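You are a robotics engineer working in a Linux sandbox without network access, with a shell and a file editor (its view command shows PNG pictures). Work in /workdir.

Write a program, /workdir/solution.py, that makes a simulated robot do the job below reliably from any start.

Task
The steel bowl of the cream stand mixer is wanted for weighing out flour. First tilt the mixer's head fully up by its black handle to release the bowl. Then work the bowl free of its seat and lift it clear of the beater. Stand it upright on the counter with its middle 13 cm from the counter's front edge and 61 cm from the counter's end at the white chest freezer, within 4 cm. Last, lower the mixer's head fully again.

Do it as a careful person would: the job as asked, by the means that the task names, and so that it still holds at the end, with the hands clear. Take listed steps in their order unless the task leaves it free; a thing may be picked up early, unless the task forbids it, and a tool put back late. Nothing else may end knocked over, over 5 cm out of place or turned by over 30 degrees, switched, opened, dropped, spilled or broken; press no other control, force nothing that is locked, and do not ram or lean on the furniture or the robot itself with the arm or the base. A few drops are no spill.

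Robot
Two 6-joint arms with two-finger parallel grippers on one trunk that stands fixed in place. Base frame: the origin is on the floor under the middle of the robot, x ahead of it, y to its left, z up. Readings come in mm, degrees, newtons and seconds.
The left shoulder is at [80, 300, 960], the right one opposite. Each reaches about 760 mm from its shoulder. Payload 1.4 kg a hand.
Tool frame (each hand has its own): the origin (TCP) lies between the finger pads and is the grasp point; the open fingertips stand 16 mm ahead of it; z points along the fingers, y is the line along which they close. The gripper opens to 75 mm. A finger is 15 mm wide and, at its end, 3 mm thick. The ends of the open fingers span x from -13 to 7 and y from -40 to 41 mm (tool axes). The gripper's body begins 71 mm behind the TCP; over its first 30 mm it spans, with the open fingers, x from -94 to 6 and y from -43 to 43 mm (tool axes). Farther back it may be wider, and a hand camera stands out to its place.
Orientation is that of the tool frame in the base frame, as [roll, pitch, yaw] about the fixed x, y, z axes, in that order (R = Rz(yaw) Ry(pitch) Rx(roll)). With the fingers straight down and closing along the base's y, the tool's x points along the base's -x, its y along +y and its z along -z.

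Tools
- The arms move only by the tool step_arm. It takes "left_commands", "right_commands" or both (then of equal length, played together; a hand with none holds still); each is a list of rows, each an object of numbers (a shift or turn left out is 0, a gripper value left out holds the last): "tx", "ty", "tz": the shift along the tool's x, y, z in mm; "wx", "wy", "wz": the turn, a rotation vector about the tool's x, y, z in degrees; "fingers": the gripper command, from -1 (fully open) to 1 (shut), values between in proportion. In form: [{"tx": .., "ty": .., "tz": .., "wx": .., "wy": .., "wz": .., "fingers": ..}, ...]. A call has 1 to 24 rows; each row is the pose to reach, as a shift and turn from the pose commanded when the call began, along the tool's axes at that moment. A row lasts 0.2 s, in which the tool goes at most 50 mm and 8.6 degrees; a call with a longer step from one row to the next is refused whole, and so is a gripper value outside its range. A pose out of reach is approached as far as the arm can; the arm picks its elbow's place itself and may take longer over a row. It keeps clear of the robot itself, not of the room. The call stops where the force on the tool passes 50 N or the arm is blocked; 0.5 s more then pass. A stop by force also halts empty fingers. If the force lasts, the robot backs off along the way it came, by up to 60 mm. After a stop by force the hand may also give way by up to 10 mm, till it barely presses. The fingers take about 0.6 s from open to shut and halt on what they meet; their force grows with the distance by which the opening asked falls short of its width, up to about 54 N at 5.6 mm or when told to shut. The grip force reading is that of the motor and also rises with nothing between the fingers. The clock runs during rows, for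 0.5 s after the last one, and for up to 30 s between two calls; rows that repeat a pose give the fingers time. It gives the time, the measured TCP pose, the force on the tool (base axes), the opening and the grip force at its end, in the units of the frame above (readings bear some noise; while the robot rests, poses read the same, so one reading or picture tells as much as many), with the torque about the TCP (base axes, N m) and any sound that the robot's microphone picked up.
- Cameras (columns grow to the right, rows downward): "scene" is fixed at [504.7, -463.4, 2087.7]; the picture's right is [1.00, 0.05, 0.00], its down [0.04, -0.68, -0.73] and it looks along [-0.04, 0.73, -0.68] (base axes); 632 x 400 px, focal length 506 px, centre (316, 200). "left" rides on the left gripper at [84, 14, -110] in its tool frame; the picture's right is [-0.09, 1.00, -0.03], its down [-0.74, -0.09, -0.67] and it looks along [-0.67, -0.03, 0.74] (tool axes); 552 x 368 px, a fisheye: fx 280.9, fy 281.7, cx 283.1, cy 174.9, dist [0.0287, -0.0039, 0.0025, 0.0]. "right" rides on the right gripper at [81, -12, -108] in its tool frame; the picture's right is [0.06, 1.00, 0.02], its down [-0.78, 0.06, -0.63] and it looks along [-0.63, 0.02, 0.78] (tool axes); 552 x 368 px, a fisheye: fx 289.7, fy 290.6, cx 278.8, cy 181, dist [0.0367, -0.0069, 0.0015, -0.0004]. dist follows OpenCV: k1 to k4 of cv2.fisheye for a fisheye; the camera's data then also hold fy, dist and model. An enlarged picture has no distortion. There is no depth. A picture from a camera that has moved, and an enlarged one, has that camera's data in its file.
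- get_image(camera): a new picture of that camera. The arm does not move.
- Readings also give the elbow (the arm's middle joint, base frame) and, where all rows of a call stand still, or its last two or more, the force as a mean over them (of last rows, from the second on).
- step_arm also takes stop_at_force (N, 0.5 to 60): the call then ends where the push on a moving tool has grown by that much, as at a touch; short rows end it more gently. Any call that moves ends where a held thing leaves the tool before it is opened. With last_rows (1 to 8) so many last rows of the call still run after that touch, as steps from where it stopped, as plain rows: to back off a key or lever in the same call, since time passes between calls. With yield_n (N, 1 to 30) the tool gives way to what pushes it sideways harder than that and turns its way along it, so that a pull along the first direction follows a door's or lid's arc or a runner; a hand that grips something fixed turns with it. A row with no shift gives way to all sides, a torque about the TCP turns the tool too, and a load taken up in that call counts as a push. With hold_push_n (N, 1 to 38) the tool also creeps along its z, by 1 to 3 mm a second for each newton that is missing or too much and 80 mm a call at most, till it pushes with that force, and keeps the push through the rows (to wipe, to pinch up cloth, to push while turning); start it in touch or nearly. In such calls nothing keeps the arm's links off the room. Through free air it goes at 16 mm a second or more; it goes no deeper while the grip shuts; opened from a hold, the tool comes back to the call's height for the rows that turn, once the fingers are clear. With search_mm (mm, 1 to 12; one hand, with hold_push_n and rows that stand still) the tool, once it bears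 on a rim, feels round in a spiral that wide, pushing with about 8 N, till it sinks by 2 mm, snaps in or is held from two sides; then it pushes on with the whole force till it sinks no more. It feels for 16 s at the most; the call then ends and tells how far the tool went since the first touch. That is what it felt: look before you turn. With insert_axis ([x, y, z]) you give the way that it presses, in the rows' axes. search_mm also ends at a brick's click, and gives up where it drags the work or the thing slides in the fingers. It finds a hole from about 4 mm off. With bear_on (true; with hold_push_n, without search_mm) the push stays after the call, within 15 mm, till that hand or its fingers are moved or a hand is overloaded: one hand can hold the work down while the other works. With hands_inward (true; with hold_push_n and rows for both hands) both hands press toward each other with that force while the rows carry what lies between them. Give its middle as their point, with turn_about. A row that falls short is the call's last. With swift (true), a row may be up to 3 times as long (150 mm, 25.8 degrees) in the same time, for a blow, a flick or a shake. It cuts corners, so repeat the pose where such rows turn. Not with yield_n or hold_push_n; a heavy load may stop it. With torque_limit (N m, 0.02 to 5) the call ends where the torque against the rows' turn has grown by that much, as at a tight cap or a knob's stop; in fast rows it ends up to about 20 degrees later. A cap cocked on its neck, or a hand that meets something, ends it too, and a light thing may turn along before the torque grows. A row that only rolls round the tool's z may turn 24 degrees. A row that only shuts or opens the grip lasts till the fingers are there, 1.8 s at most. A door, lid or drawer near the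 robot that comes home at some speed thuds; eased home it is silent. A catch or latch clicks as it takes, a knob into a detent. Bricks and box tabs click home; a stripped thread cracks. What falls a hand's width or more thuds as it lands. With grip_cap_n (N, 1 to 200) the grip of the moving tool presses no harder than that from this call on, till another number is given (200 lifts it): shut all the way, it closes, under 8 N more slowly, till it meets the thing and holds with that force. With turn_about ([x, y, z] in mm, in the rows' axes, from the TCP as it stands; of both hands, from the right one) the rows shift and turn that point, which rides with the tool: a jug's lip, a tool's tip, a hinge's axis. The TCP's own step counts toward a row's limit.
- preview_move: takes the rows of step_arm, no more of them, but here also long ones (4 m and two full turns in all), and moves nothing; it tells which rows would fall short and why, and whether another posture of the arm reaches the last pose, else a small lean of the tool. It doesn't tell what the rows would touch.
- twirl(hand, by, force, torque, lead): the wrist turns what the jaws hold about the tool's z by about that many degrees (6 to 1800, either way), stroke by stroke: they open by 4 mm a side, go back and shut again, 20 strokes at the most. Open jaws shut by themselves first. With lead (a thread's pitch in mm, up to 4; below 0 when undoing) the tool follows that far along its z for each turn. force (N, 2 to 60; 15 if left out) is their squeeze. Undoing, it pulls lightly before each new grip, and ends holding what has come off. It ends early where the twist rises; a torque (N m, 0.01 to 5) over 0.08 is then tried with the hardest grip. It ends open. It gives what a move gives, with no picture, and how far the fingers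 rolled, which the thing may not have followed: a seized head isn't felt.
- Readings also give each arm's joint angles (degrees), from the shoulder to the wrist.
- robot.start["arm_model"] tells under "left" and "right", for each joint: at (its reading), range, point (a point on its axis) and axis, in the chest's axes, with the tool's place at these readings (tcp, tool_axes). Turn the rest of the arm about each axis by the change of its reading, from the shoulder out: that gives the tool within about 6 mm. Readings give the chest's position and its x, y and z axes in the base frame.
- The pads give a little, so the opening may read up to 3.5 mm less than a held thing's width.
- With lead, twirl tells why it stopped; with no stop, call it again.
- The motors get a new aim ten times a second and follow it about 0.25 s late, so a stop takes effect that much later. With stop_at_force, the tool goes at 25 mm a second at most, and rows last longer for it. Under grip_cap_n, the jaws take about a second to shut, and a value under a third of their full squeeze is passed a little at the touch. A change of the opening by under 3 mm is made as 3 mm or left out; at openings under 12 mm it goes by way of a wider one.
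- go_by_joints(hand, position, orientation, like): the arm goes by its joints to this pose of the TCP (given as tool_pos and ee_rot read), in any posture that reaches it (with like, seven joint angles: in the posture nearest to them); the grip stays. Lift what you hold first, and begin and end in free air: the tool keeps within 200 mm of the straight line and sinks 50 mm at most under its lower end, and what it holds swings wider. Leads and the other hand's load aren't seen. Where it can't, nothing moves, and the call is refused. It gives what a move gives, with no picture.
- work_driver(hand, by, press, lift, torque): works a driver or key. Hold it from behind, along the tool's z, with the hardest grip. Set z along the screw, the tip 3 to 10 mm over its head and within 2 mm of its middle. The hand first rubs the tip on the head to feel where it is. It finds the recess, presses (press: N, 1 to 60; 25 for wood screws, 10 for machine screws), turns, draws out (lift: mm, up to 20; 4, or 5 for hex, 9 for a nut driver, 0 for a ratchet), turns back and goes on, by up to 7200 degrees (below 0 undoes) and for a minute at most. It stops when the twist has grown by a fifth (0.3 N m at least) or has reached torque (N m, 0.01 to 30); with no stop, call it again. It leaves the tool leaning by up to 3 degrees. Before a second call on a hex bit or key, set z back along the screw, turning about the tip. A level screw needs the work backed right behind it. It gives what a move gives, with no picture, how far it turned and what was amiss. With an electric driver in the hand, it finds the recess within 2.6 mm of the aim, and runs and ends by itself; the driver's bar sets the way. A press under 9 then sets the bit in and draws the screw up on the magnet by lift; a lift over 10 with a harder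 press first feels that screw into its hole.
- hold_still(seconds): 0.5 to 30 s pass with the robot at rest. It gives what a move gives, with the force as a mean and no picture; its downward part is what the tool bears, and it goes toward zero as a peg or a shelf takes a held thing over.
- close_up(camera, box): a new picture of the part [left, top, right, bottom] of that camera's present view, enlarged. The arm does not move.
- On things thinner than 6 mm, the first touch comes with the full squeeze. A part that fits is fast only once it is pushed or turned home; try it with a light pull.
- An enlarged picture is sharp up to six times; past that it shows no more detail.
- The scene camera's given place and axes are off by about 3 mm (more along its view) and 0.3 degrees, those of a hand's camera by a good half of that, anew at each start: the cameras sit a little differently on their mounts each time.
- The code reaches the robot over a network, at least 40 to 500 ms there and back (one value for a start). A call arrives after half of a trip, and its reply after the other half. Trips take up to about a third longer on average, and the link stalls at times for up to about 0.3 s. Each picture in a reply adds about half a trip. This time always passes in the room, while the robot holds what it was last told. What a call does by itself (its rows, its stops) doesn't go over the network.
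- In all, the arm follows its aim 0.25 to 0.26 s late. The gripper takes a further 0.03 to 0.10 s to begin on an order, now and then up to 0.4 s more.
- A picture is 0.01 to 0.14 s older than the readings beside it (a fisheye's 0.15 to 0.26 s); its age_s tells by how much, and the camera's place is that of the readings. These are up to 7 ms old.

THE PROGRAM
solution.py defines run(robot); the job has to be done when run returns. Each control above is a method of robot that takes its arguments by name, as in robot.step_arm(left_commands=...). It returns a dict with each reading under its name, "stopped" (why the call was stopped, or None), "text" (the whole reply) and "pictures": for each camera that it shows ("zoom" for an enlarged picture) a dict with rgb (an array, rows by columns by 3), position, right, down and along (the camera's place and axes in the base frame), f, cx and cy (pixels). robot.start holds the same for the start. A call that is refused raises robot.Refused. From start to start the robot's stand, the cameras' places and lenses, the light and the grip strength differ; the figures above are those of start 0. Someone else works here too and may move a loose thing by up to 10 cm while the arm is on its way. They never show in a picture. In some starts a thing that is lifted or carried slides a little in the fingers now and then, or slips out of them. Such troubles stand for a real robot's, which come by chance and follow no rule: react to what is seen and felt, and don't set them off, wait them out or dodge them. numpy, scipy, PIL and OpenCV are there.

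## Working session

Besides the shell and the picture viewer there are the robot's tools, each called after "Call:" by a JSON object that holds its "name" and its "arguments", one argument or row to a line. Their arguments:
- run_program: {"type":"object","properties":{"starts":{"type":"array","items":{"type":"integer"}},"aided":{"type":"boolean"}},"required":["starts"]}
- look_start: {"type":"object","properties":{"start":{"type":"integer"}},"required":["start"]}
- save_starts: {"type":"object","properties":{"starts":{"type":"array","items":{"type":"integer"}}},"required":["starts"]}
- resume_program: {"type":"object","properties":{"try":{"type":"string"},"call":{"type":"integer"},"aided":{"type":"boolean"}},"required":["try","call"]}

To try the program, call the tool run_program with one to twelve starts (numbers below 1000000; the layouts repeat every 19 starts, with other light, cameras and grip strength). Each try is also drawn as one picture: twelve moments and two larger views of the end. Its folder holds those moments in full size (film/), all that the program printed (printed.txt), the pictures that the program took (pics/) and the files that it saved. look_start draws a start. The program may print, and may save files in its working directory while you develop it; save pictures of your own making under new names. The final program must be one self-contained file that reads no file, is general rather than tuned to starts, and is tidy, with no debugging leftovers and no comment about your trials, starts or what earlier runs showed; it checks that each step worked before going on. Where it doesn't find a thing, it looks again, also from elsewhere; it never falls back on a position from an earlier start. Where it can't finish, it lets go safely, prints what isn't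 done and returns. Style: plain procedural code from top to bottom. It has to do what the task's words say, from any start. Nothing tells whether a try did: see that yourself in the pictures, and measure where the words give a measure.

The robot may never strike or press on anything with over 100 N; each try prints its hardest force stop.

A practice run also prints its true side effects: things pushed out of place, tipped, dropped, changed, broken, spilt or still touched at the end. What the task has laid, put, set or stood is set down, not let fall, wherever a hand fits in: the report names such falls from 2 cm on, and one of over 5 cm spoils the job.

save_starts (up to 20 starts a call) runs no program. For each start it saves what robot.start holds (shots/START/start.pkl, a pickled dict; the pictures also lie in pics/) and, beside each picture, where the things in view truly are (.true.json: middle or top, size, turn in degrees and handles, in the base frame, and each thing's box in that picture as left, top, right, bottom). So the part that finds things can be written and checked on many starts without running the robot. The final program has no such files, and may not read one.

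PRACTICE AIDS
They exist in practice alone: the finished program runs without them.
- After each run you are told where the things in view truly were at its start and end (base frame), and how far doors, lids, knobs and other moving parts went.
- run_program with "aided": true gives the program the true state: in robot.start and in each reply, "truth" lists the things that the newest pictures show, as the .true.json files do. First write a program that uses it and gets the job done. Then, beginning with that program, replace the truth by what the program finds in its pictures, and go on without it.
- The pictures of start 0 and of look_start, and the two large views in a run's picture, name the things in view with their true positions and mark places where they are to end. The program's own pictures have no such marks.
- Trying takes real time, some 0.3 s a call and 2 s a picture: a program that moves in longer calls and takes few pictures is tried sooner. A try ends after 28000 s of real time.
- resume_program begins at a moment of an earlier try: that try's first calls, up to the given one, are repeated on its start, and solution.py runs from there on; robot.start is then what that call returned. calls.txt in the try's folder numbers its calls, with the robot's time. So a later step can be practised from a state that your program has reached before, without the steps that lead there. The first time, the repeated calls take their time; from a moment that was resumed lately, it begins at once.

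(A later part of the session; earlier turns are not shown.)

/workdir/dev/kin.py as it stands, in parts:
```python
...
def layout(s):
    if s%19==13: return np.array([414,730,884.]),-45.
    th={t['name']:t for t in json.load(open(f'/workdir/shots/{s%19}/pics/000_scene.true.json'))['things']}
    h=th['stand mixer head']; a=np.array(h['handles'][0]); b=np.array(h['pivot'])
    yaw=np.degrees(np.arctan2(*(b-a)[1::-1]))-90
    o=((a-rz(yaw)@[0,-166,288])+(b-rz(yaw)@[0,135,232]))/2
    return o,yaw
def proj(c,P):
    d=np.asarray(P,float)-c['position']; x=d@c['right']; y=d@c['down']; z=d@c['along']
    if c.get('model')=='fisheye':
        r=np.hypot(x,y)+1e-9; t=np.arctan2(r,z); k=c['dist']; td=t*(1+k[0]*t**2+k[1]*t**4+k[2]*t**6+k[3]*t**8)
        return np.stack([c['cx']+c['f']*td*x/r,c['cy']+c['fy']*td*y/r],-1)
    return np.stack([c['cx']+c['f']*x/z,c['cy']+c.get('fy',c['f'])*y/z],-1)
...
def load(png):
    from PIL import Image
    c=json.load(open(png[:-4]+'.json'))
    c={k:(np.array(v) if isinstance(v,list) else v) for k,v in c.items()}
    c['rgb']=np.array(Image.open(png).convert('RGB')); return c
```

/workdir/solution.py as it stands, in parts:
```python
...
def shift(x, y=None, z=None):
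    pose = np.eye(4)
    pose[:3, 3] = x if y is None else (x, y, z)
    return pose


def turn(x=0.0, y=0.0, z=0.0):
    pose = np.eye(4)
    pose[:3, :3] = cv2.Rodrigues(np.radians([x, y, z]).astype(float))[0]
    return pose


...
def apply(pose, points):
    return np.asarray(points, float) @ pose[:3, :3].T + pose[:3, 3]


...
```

View /workdir/runs/029_start124/film.png

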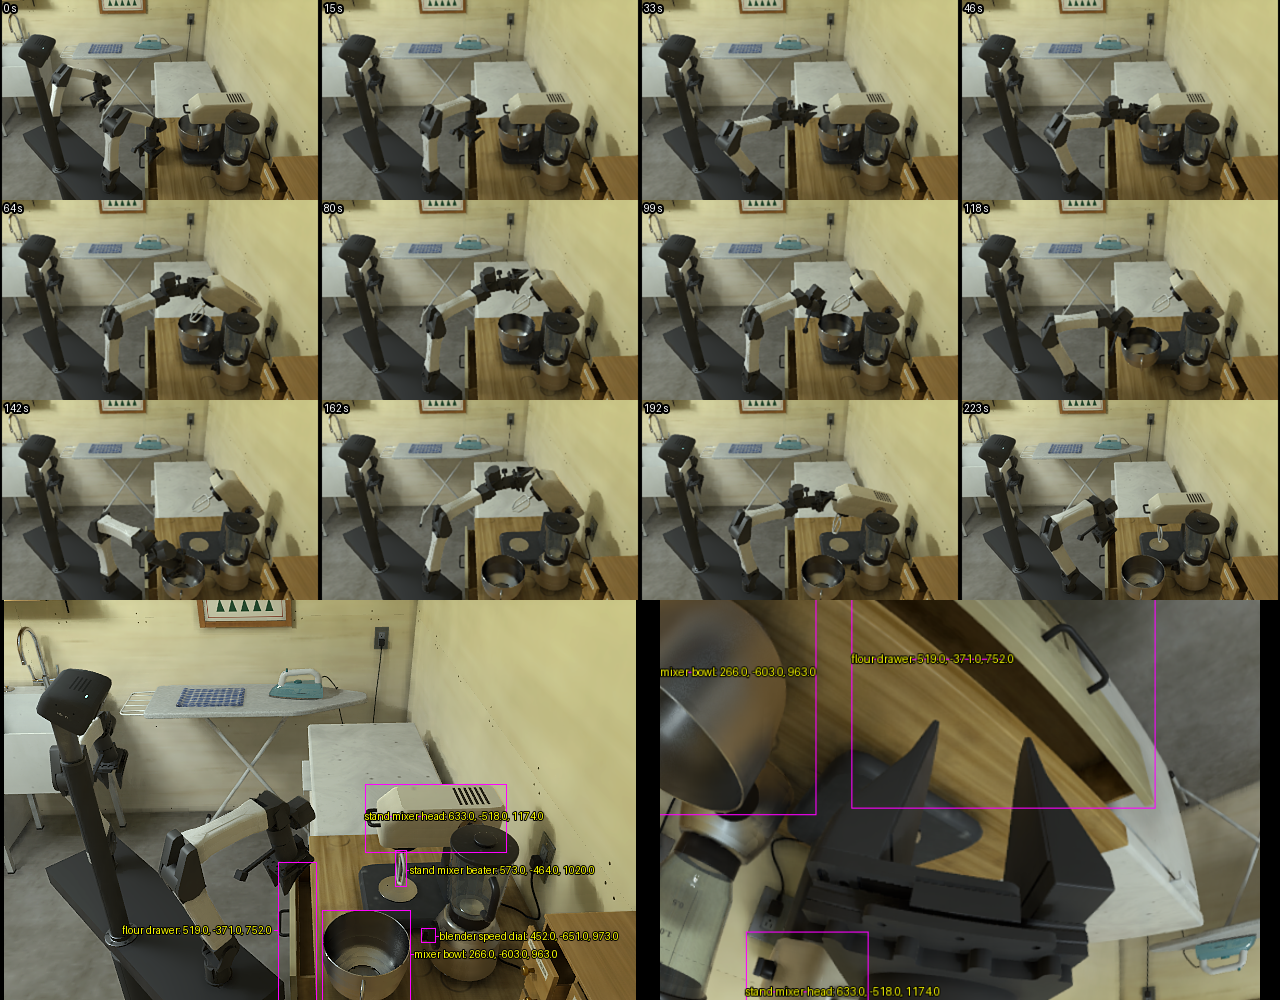

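```bash
cd /workdir/dev; grep -n -A22 "^def layout" kin.py; python - <<'E'
import numpy as np
# head middle, blender dial, bowl at the end, counter top (or None) and its turn, from the run's true report
D={119:((653,156,1163),(608,-64),(458,-147,953),(418,-312,878),-91),
120:((654,121,1164),None,(446,-182,954),(398,-336,879),-93),
121:((659,439,1175),(611,220),(451,136,964),(419,-26,889),-91),
122:((662,137,1163),(645,-87),(506,-184,952),(489,-357,877),-83),
123:((637,102,1156),(603,-120),(455,-213,945),(426,-377,870),-88),
124:((633,-518,1174),(452,-651),(266,-603,963),(145,-709,888),-132),
125:((619,-511,1175),(440,-646),(266,-599,964),None,-132),
126:((627,180,1163),(579,-39),(428,-124,952),(387,-285,877),-91),
127:((418,728,1172),(542,541),(488,366,962),None,None),
128:((370,734,1174),(493,546),(449,371,963),(533,236,888),-46)}
ang=lambda v:np.degrees(np.arctan2(v[1],v[0]))
off=np.mean([((t-ang(np.subtract(d,h[:2]))+180)%360-180) for h,d,b,c,t in D.values() if d and t])
for s,(h,d,b,c,t) in D.items():
    y=np.radians(ang(np.subtract(d,h[:2]))+off if d else t)
    R=np.array([[np.cos(y),np.sin(y)],[-np.sin(y),np.cos(y)]])
    print(s,'bowl from head (along, into)',(R@np.subtract(b,h)[:2]).round(),'below head',h[2]-b[2],'counter pt',None if c is None else (R@np.subtract(c,h)[:2]).round())
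E
python - <<'E'
import json,glob
for f in sorted(glob.glob('/workdir/shots/0/**/*scene*.true.json',recursive=True))[:1]:
    for t in json.load(open(f)) if isinstance(json.load(open(f)),list) else json.load(open(f)).get('things',[]):
        if any(k in json.dumps(t) for k in ('counter','"stand mixer"','head','freezer')): print(t)
E
```

```text
41:def layout(s):
42-    if s%19==13: return np.array([414,730,884.]),-45.
43-    th={t['name']:t for t in json.load(open(f'/workdir/shots/{s%19}/pics/000_scene.true.json'))['things']}
44-    h=th['stand mixer head']; a=np.array(h['handles'][0]); b=np.array(h['pivot'])
45-    yaw=np.degrees(np.arctan2(*(b-a)[1::-1]))-90
46-    o=((a-rz(yaw)@[0,-166,288])+(b-rz(yaw)@[0,135,232]))/2
47-    return o,yaw
48-def proj(c,P):
49-    d=np.asarray(P,float)-c['position']; x=d@c['right']; y=d@c['down']; z=d@c['along']
50-    if c.get('model')=='fisheye':
51-        r=np.hypot(x,y)+1e-9; t=np.arctan2(r,z); k=c['dist']; td=t*(1+k[0]*t**2+k[1]*t**4+k[2]*t**6+k[3]*t**8)
52-        return np.stack([c['cx']+c['f']*td*x/r,c['cy']+c['fy']*td*y/r],-1)
53-    return np.stack([c['cx']+c['f']*x/z,c['cy']+c.get('fy',c['f'])*y/z],-1)
54-def pose(r,h): return np.array(r[h+'_tool_pos']),Rot.from_euler('xyz',r[h+'_ee_rot'],degrees=True).as_matrix()
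55-def load(png):
56-    from PIL import Image
57-    c=json.load(open(png[:-4]+'.json'))
58-    c={k:(np.array(v) if isinstance(v,list) else v) for k,v in c.items()}
59-    c['rgb']=np.array(Image.open(png).convert('RGB')); return c
119 bowl from head (along, into) [ 305. -193.] below head 210 counter pt [ 470. -231.]
120 bowl from head (along, into) [ 313. -192.] below head 210 counter pt [ 470. -232.]
121 bowl from head (along, into) [ 308. -201.] below head 211 counter pt [ 470. -230.]
122 bowl from head (along, into) [ 300. -193.] below head 211 counter pt [ 470. -230.]
123 bowl from head (along, into) [ 307. -195.] below head 211 counter pt [ 470. -231.]
124 bowl from head (along, into) [ 311. -213.] below head 211 counter pt [ 471. -230.]
125 bowl from head (along, into) [ 301. -204.] below head 211 counter pt None
126 bowl from head (along, into) [ 308. -192.] below head 211 counter pt [ 470. -230.]
127 bowl from head (along, into) [ 307. -205.] below head 210 counter pt None
128 bowl from head (along, into) [ 315. -197.] below head 211 counter pt [ 470. -231.]
{'name': 'stand mixer head', 'centre': [607.0, 562.0, 1168.0], 'handles': [[476.0, 443.0, 1170.0]], 'moves': 'turns', 'axis': [-0.67, 0.74, 0.0], 'pivot': [699.0, 645.0, 1114.0], 'now': -0.0, 'shut_open': [0.0, 50.0], 'box': [314, 142, 429, 239]}
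{'name': 'pantry counter', 'top': [751.0, 58.0, 882.0], 'size': [1440.0, 140.0], 'yaw': -48.0}
{'name': 'stand mixer', 'centre': [599.0, 554.0, 994.0], 'size': [254.0, 350.0, 224.0], 'yaw': -48.0, 'tilt': 0, 'foot_top_z': [882.0, 1106.0], 'box': [299, 194, 423, 309]}
```

View /workdir/runs/029_start127/film.png

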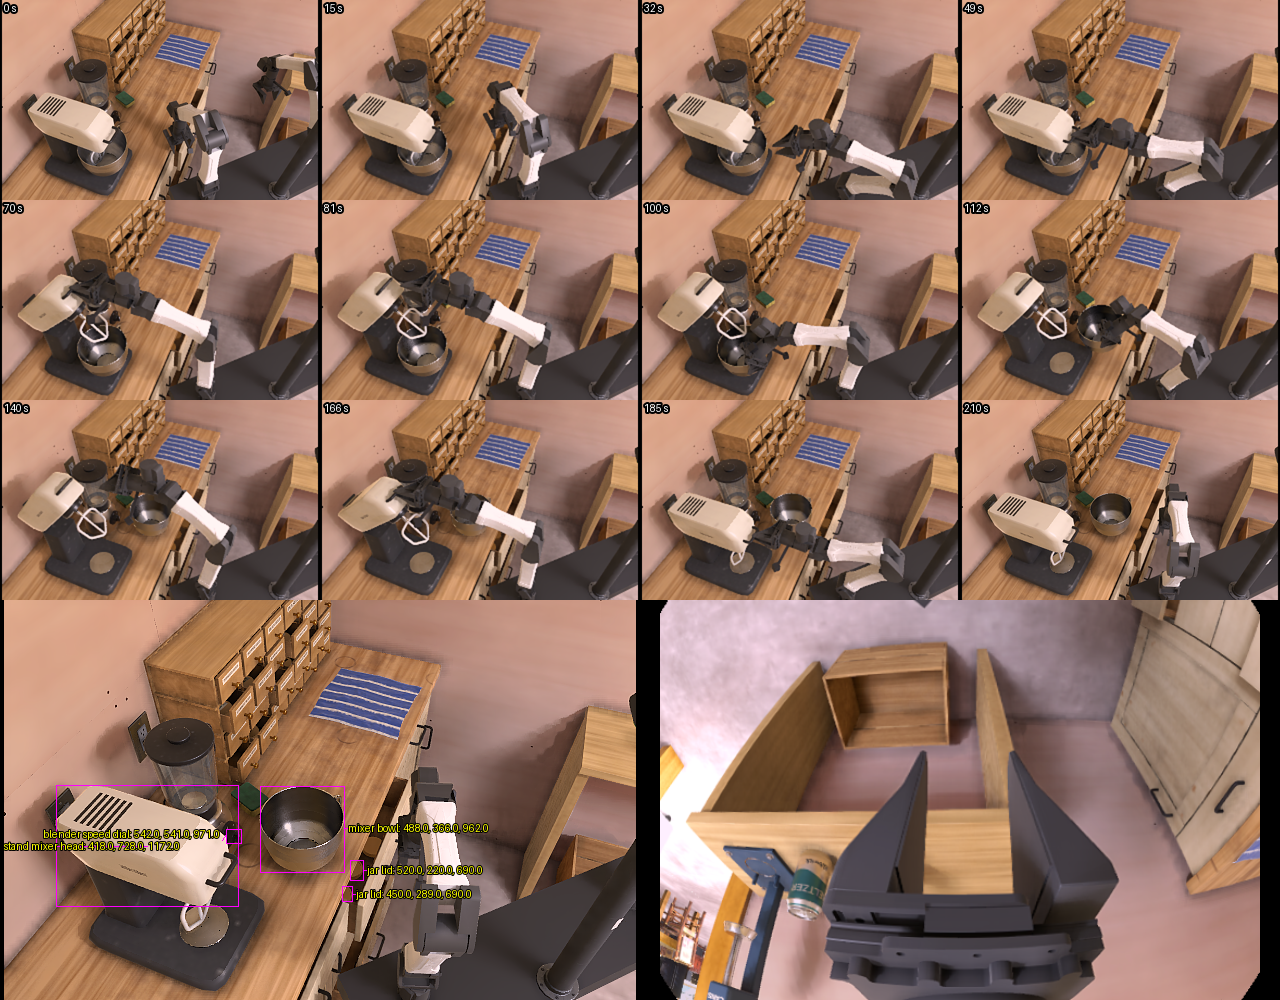

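View /workdir/start0/pics/000_scene.png

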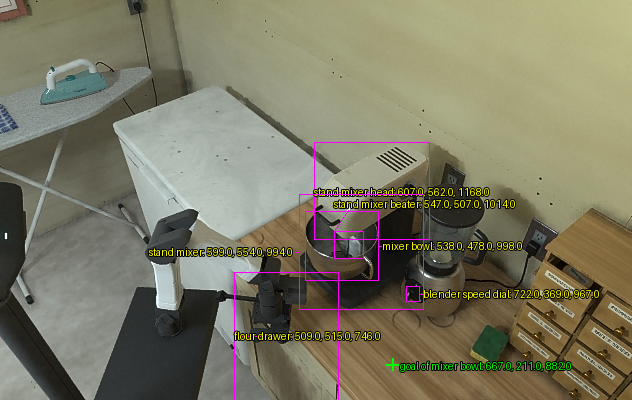

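```bash
cd /workdir/dev; python - <<'E'
from vis import *
from PIL import Image, ImageDraw
o,yaw=kin.layout(0); M=shift(o)@turn(z=yaw)
g=apply(M,np.array([300,-180,0.])); print('goal used, base frame',g.round())
c=kin.load('/workdir/start0/pics/000_scene.png')
im=Image.fromarray(c['rgb']).resize((632*2,400*2),Image.LANCZOS); d=ImageDraw.Draw(im)
P=lambda p:tuple((kin.proj(c,apply(M,np.array(p,float)))*2).tolist())
for x in range(-310,700,40):
    u,v=P((x,-310,0)); d.ellipse([u-2,v-2,u+2,v+2],fill='cyan')
for y in range(-310,300,40):
    u,v=P((-310,y,0)); d.ellipse([u-2,v-2,u+2,v+2],fill='cyan')
u,v=P((300,-180,0)); d.ellipse([u-4,v-4,u+4,v+4],fill='red')
im.save('/tmp/goalcheck.png')
E
cd ..; cmp solution.py dev/ck/v8/solution_final.txt && echo same
```

```text
goal used, base frame [667. 211. 882.]
same
```

View /tmp/goalcheck.png

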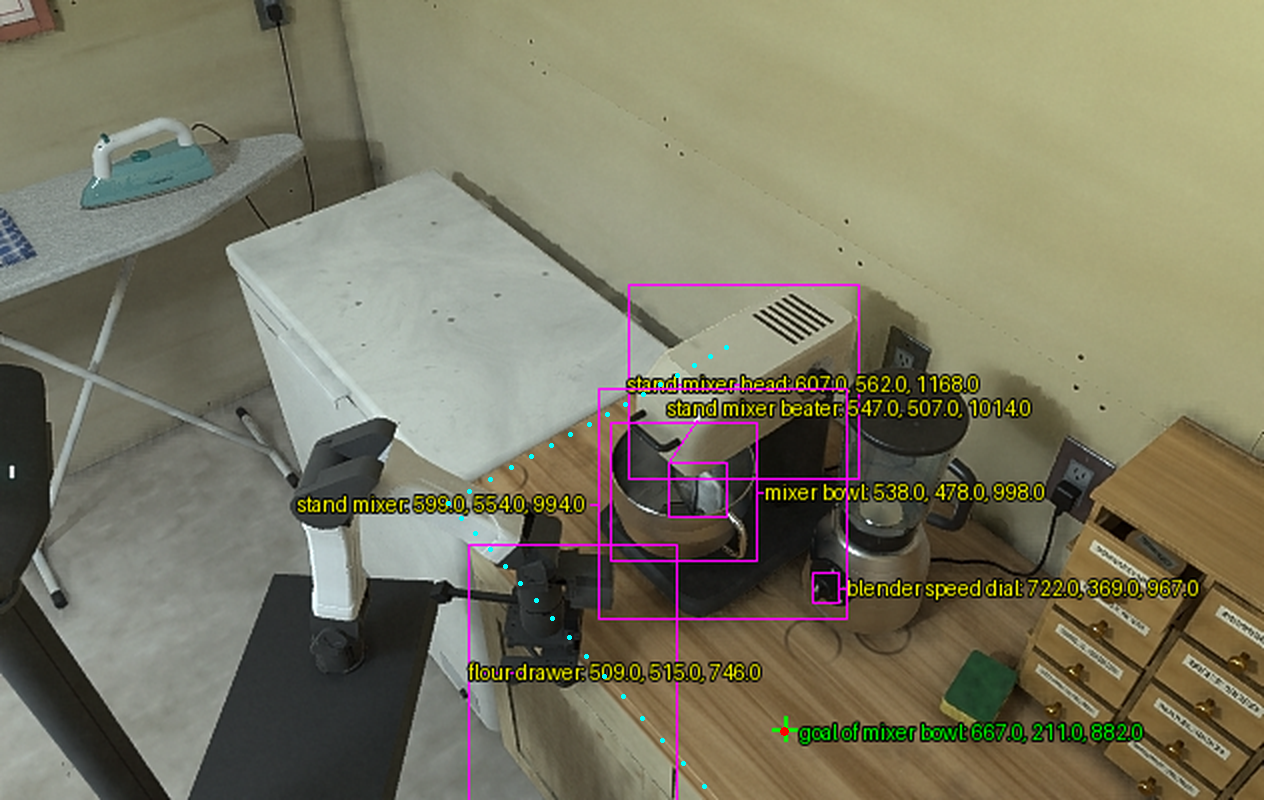

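```bash
cd /workdir; sed -n 1,30p solution.py; grep -n -i -E "counter|^def run" solution.py | head -50; sed -n '/^def run/,$p' solution.py
```

```text
"""Tilt the mixer's head up, stand its bowl on the counter, and lower the head again.

Lengths are in mm, angles in degrees. A pose is a 4 x 4 matrix in the robot's base frame.
The mixer's own frame has its origin on the counter under the middle of its foot, x to the
right of someone who faces it, y toward its back and z up.
"""
import itertools
from types import SimpleNamespace

import cv2
import numpy as np
from scipy.spatial import ConvexHull
from scipy.spatial.transform import Rotation

# The robot's arm.
UPPER_ARM, FOREARM, FOREARM_CRANK, WRIST_LINK = 264.0, 252.2, np.radians(13.76), 74.0
WRIST_TO_TCP = np.array([44.0, 0.0, 166.3])
JOINT_LOW = np.array([-148.0, -88.0, 18.0, -88.0, 2.0, -118.0])
JOINT_HIGH = np.array([173.0, 118.0, 175.0, 88.0, 178.0, 118.0])
STIFFNESS = np.array([80.0, 80.0, 80.0, 12.0, 10.0, 10.0])
MOST_DROOP = np.array([4.0, 6.0, 6.0, 10.0, 10.0, 10.0])
WIDE_OPEN, IDLE_OPENING, MOST_ROWS = 75.0, 40.0, 24
SIDE = {"left": 1, "right": -1}
OTHER = {"left": "right", "right": "left"}
SHOULDER = {hand: np.array([60.0, 300.0 * side, 960.0]) for hand, side in SIDE.items()}
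UP, NOTHING = np.array([0.0, 0.0, 1.0]), np.zeros(3)

# The mixer's shape, in its own frame, with the head down.
HINGE = np.array([0.0, 135.0, 232.0])
BAR = np.array([0.0, -168.0, 287.5])
1:"""Tilt the mixer's head up, stand its bowl on the counter, and lower the head again.
4:The mixer's own frame has its origin on the counter under the middle of its foot, x to the
184:    """Distance of points from the counter, the mixer, its neighbours' strip and the bowl."""
799:# ---------------------------------------------------------------- the counter's edges
818:def counter_map(picture, mixer, frame, xs, ys):
840:        wood, other, white = counter_map(picture, mixer, frame, xs, ys)
855:    """Keep the counter's front edge and its end, if this picture shows more of them than any before."""
908:    """Measure the bowl's new place off the counter's edges, by a hand camera where need be."""
920:        raise RuntimeError("the counter's front edge and its end at the freezer were not both found")
1067:    """The bowl raised or lowered onto the counter, or onto the mixer's foot with this much room round it."""
1162:    """Try the bowl's outline, upright and tipped every way, all over the counter's front; keep the best."""
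1201:    raise RuntimeError("the bowl was not found on the counter")
1374:         (move_bowl, "stand the bowl on the counter"),
1379:def run(robot):
def run(robot):
    job = new_job(robot)
    for number, (step, _) in enumerate(STEPS):
        try:
            step(job)
        except (RuntimeError, robot.Refused) as trouble:
            not_done = "; ".join(name for _, name in STEPS[number:])
            print("Stopped because %s. Not done: %s." % (trouble, not_done))
            if job.mixer is not None:
                stand_back(job)
            return
    print("Done: the head is down and the bowl stands %.0f mm from its measured place." % bowl_miss(job))
```

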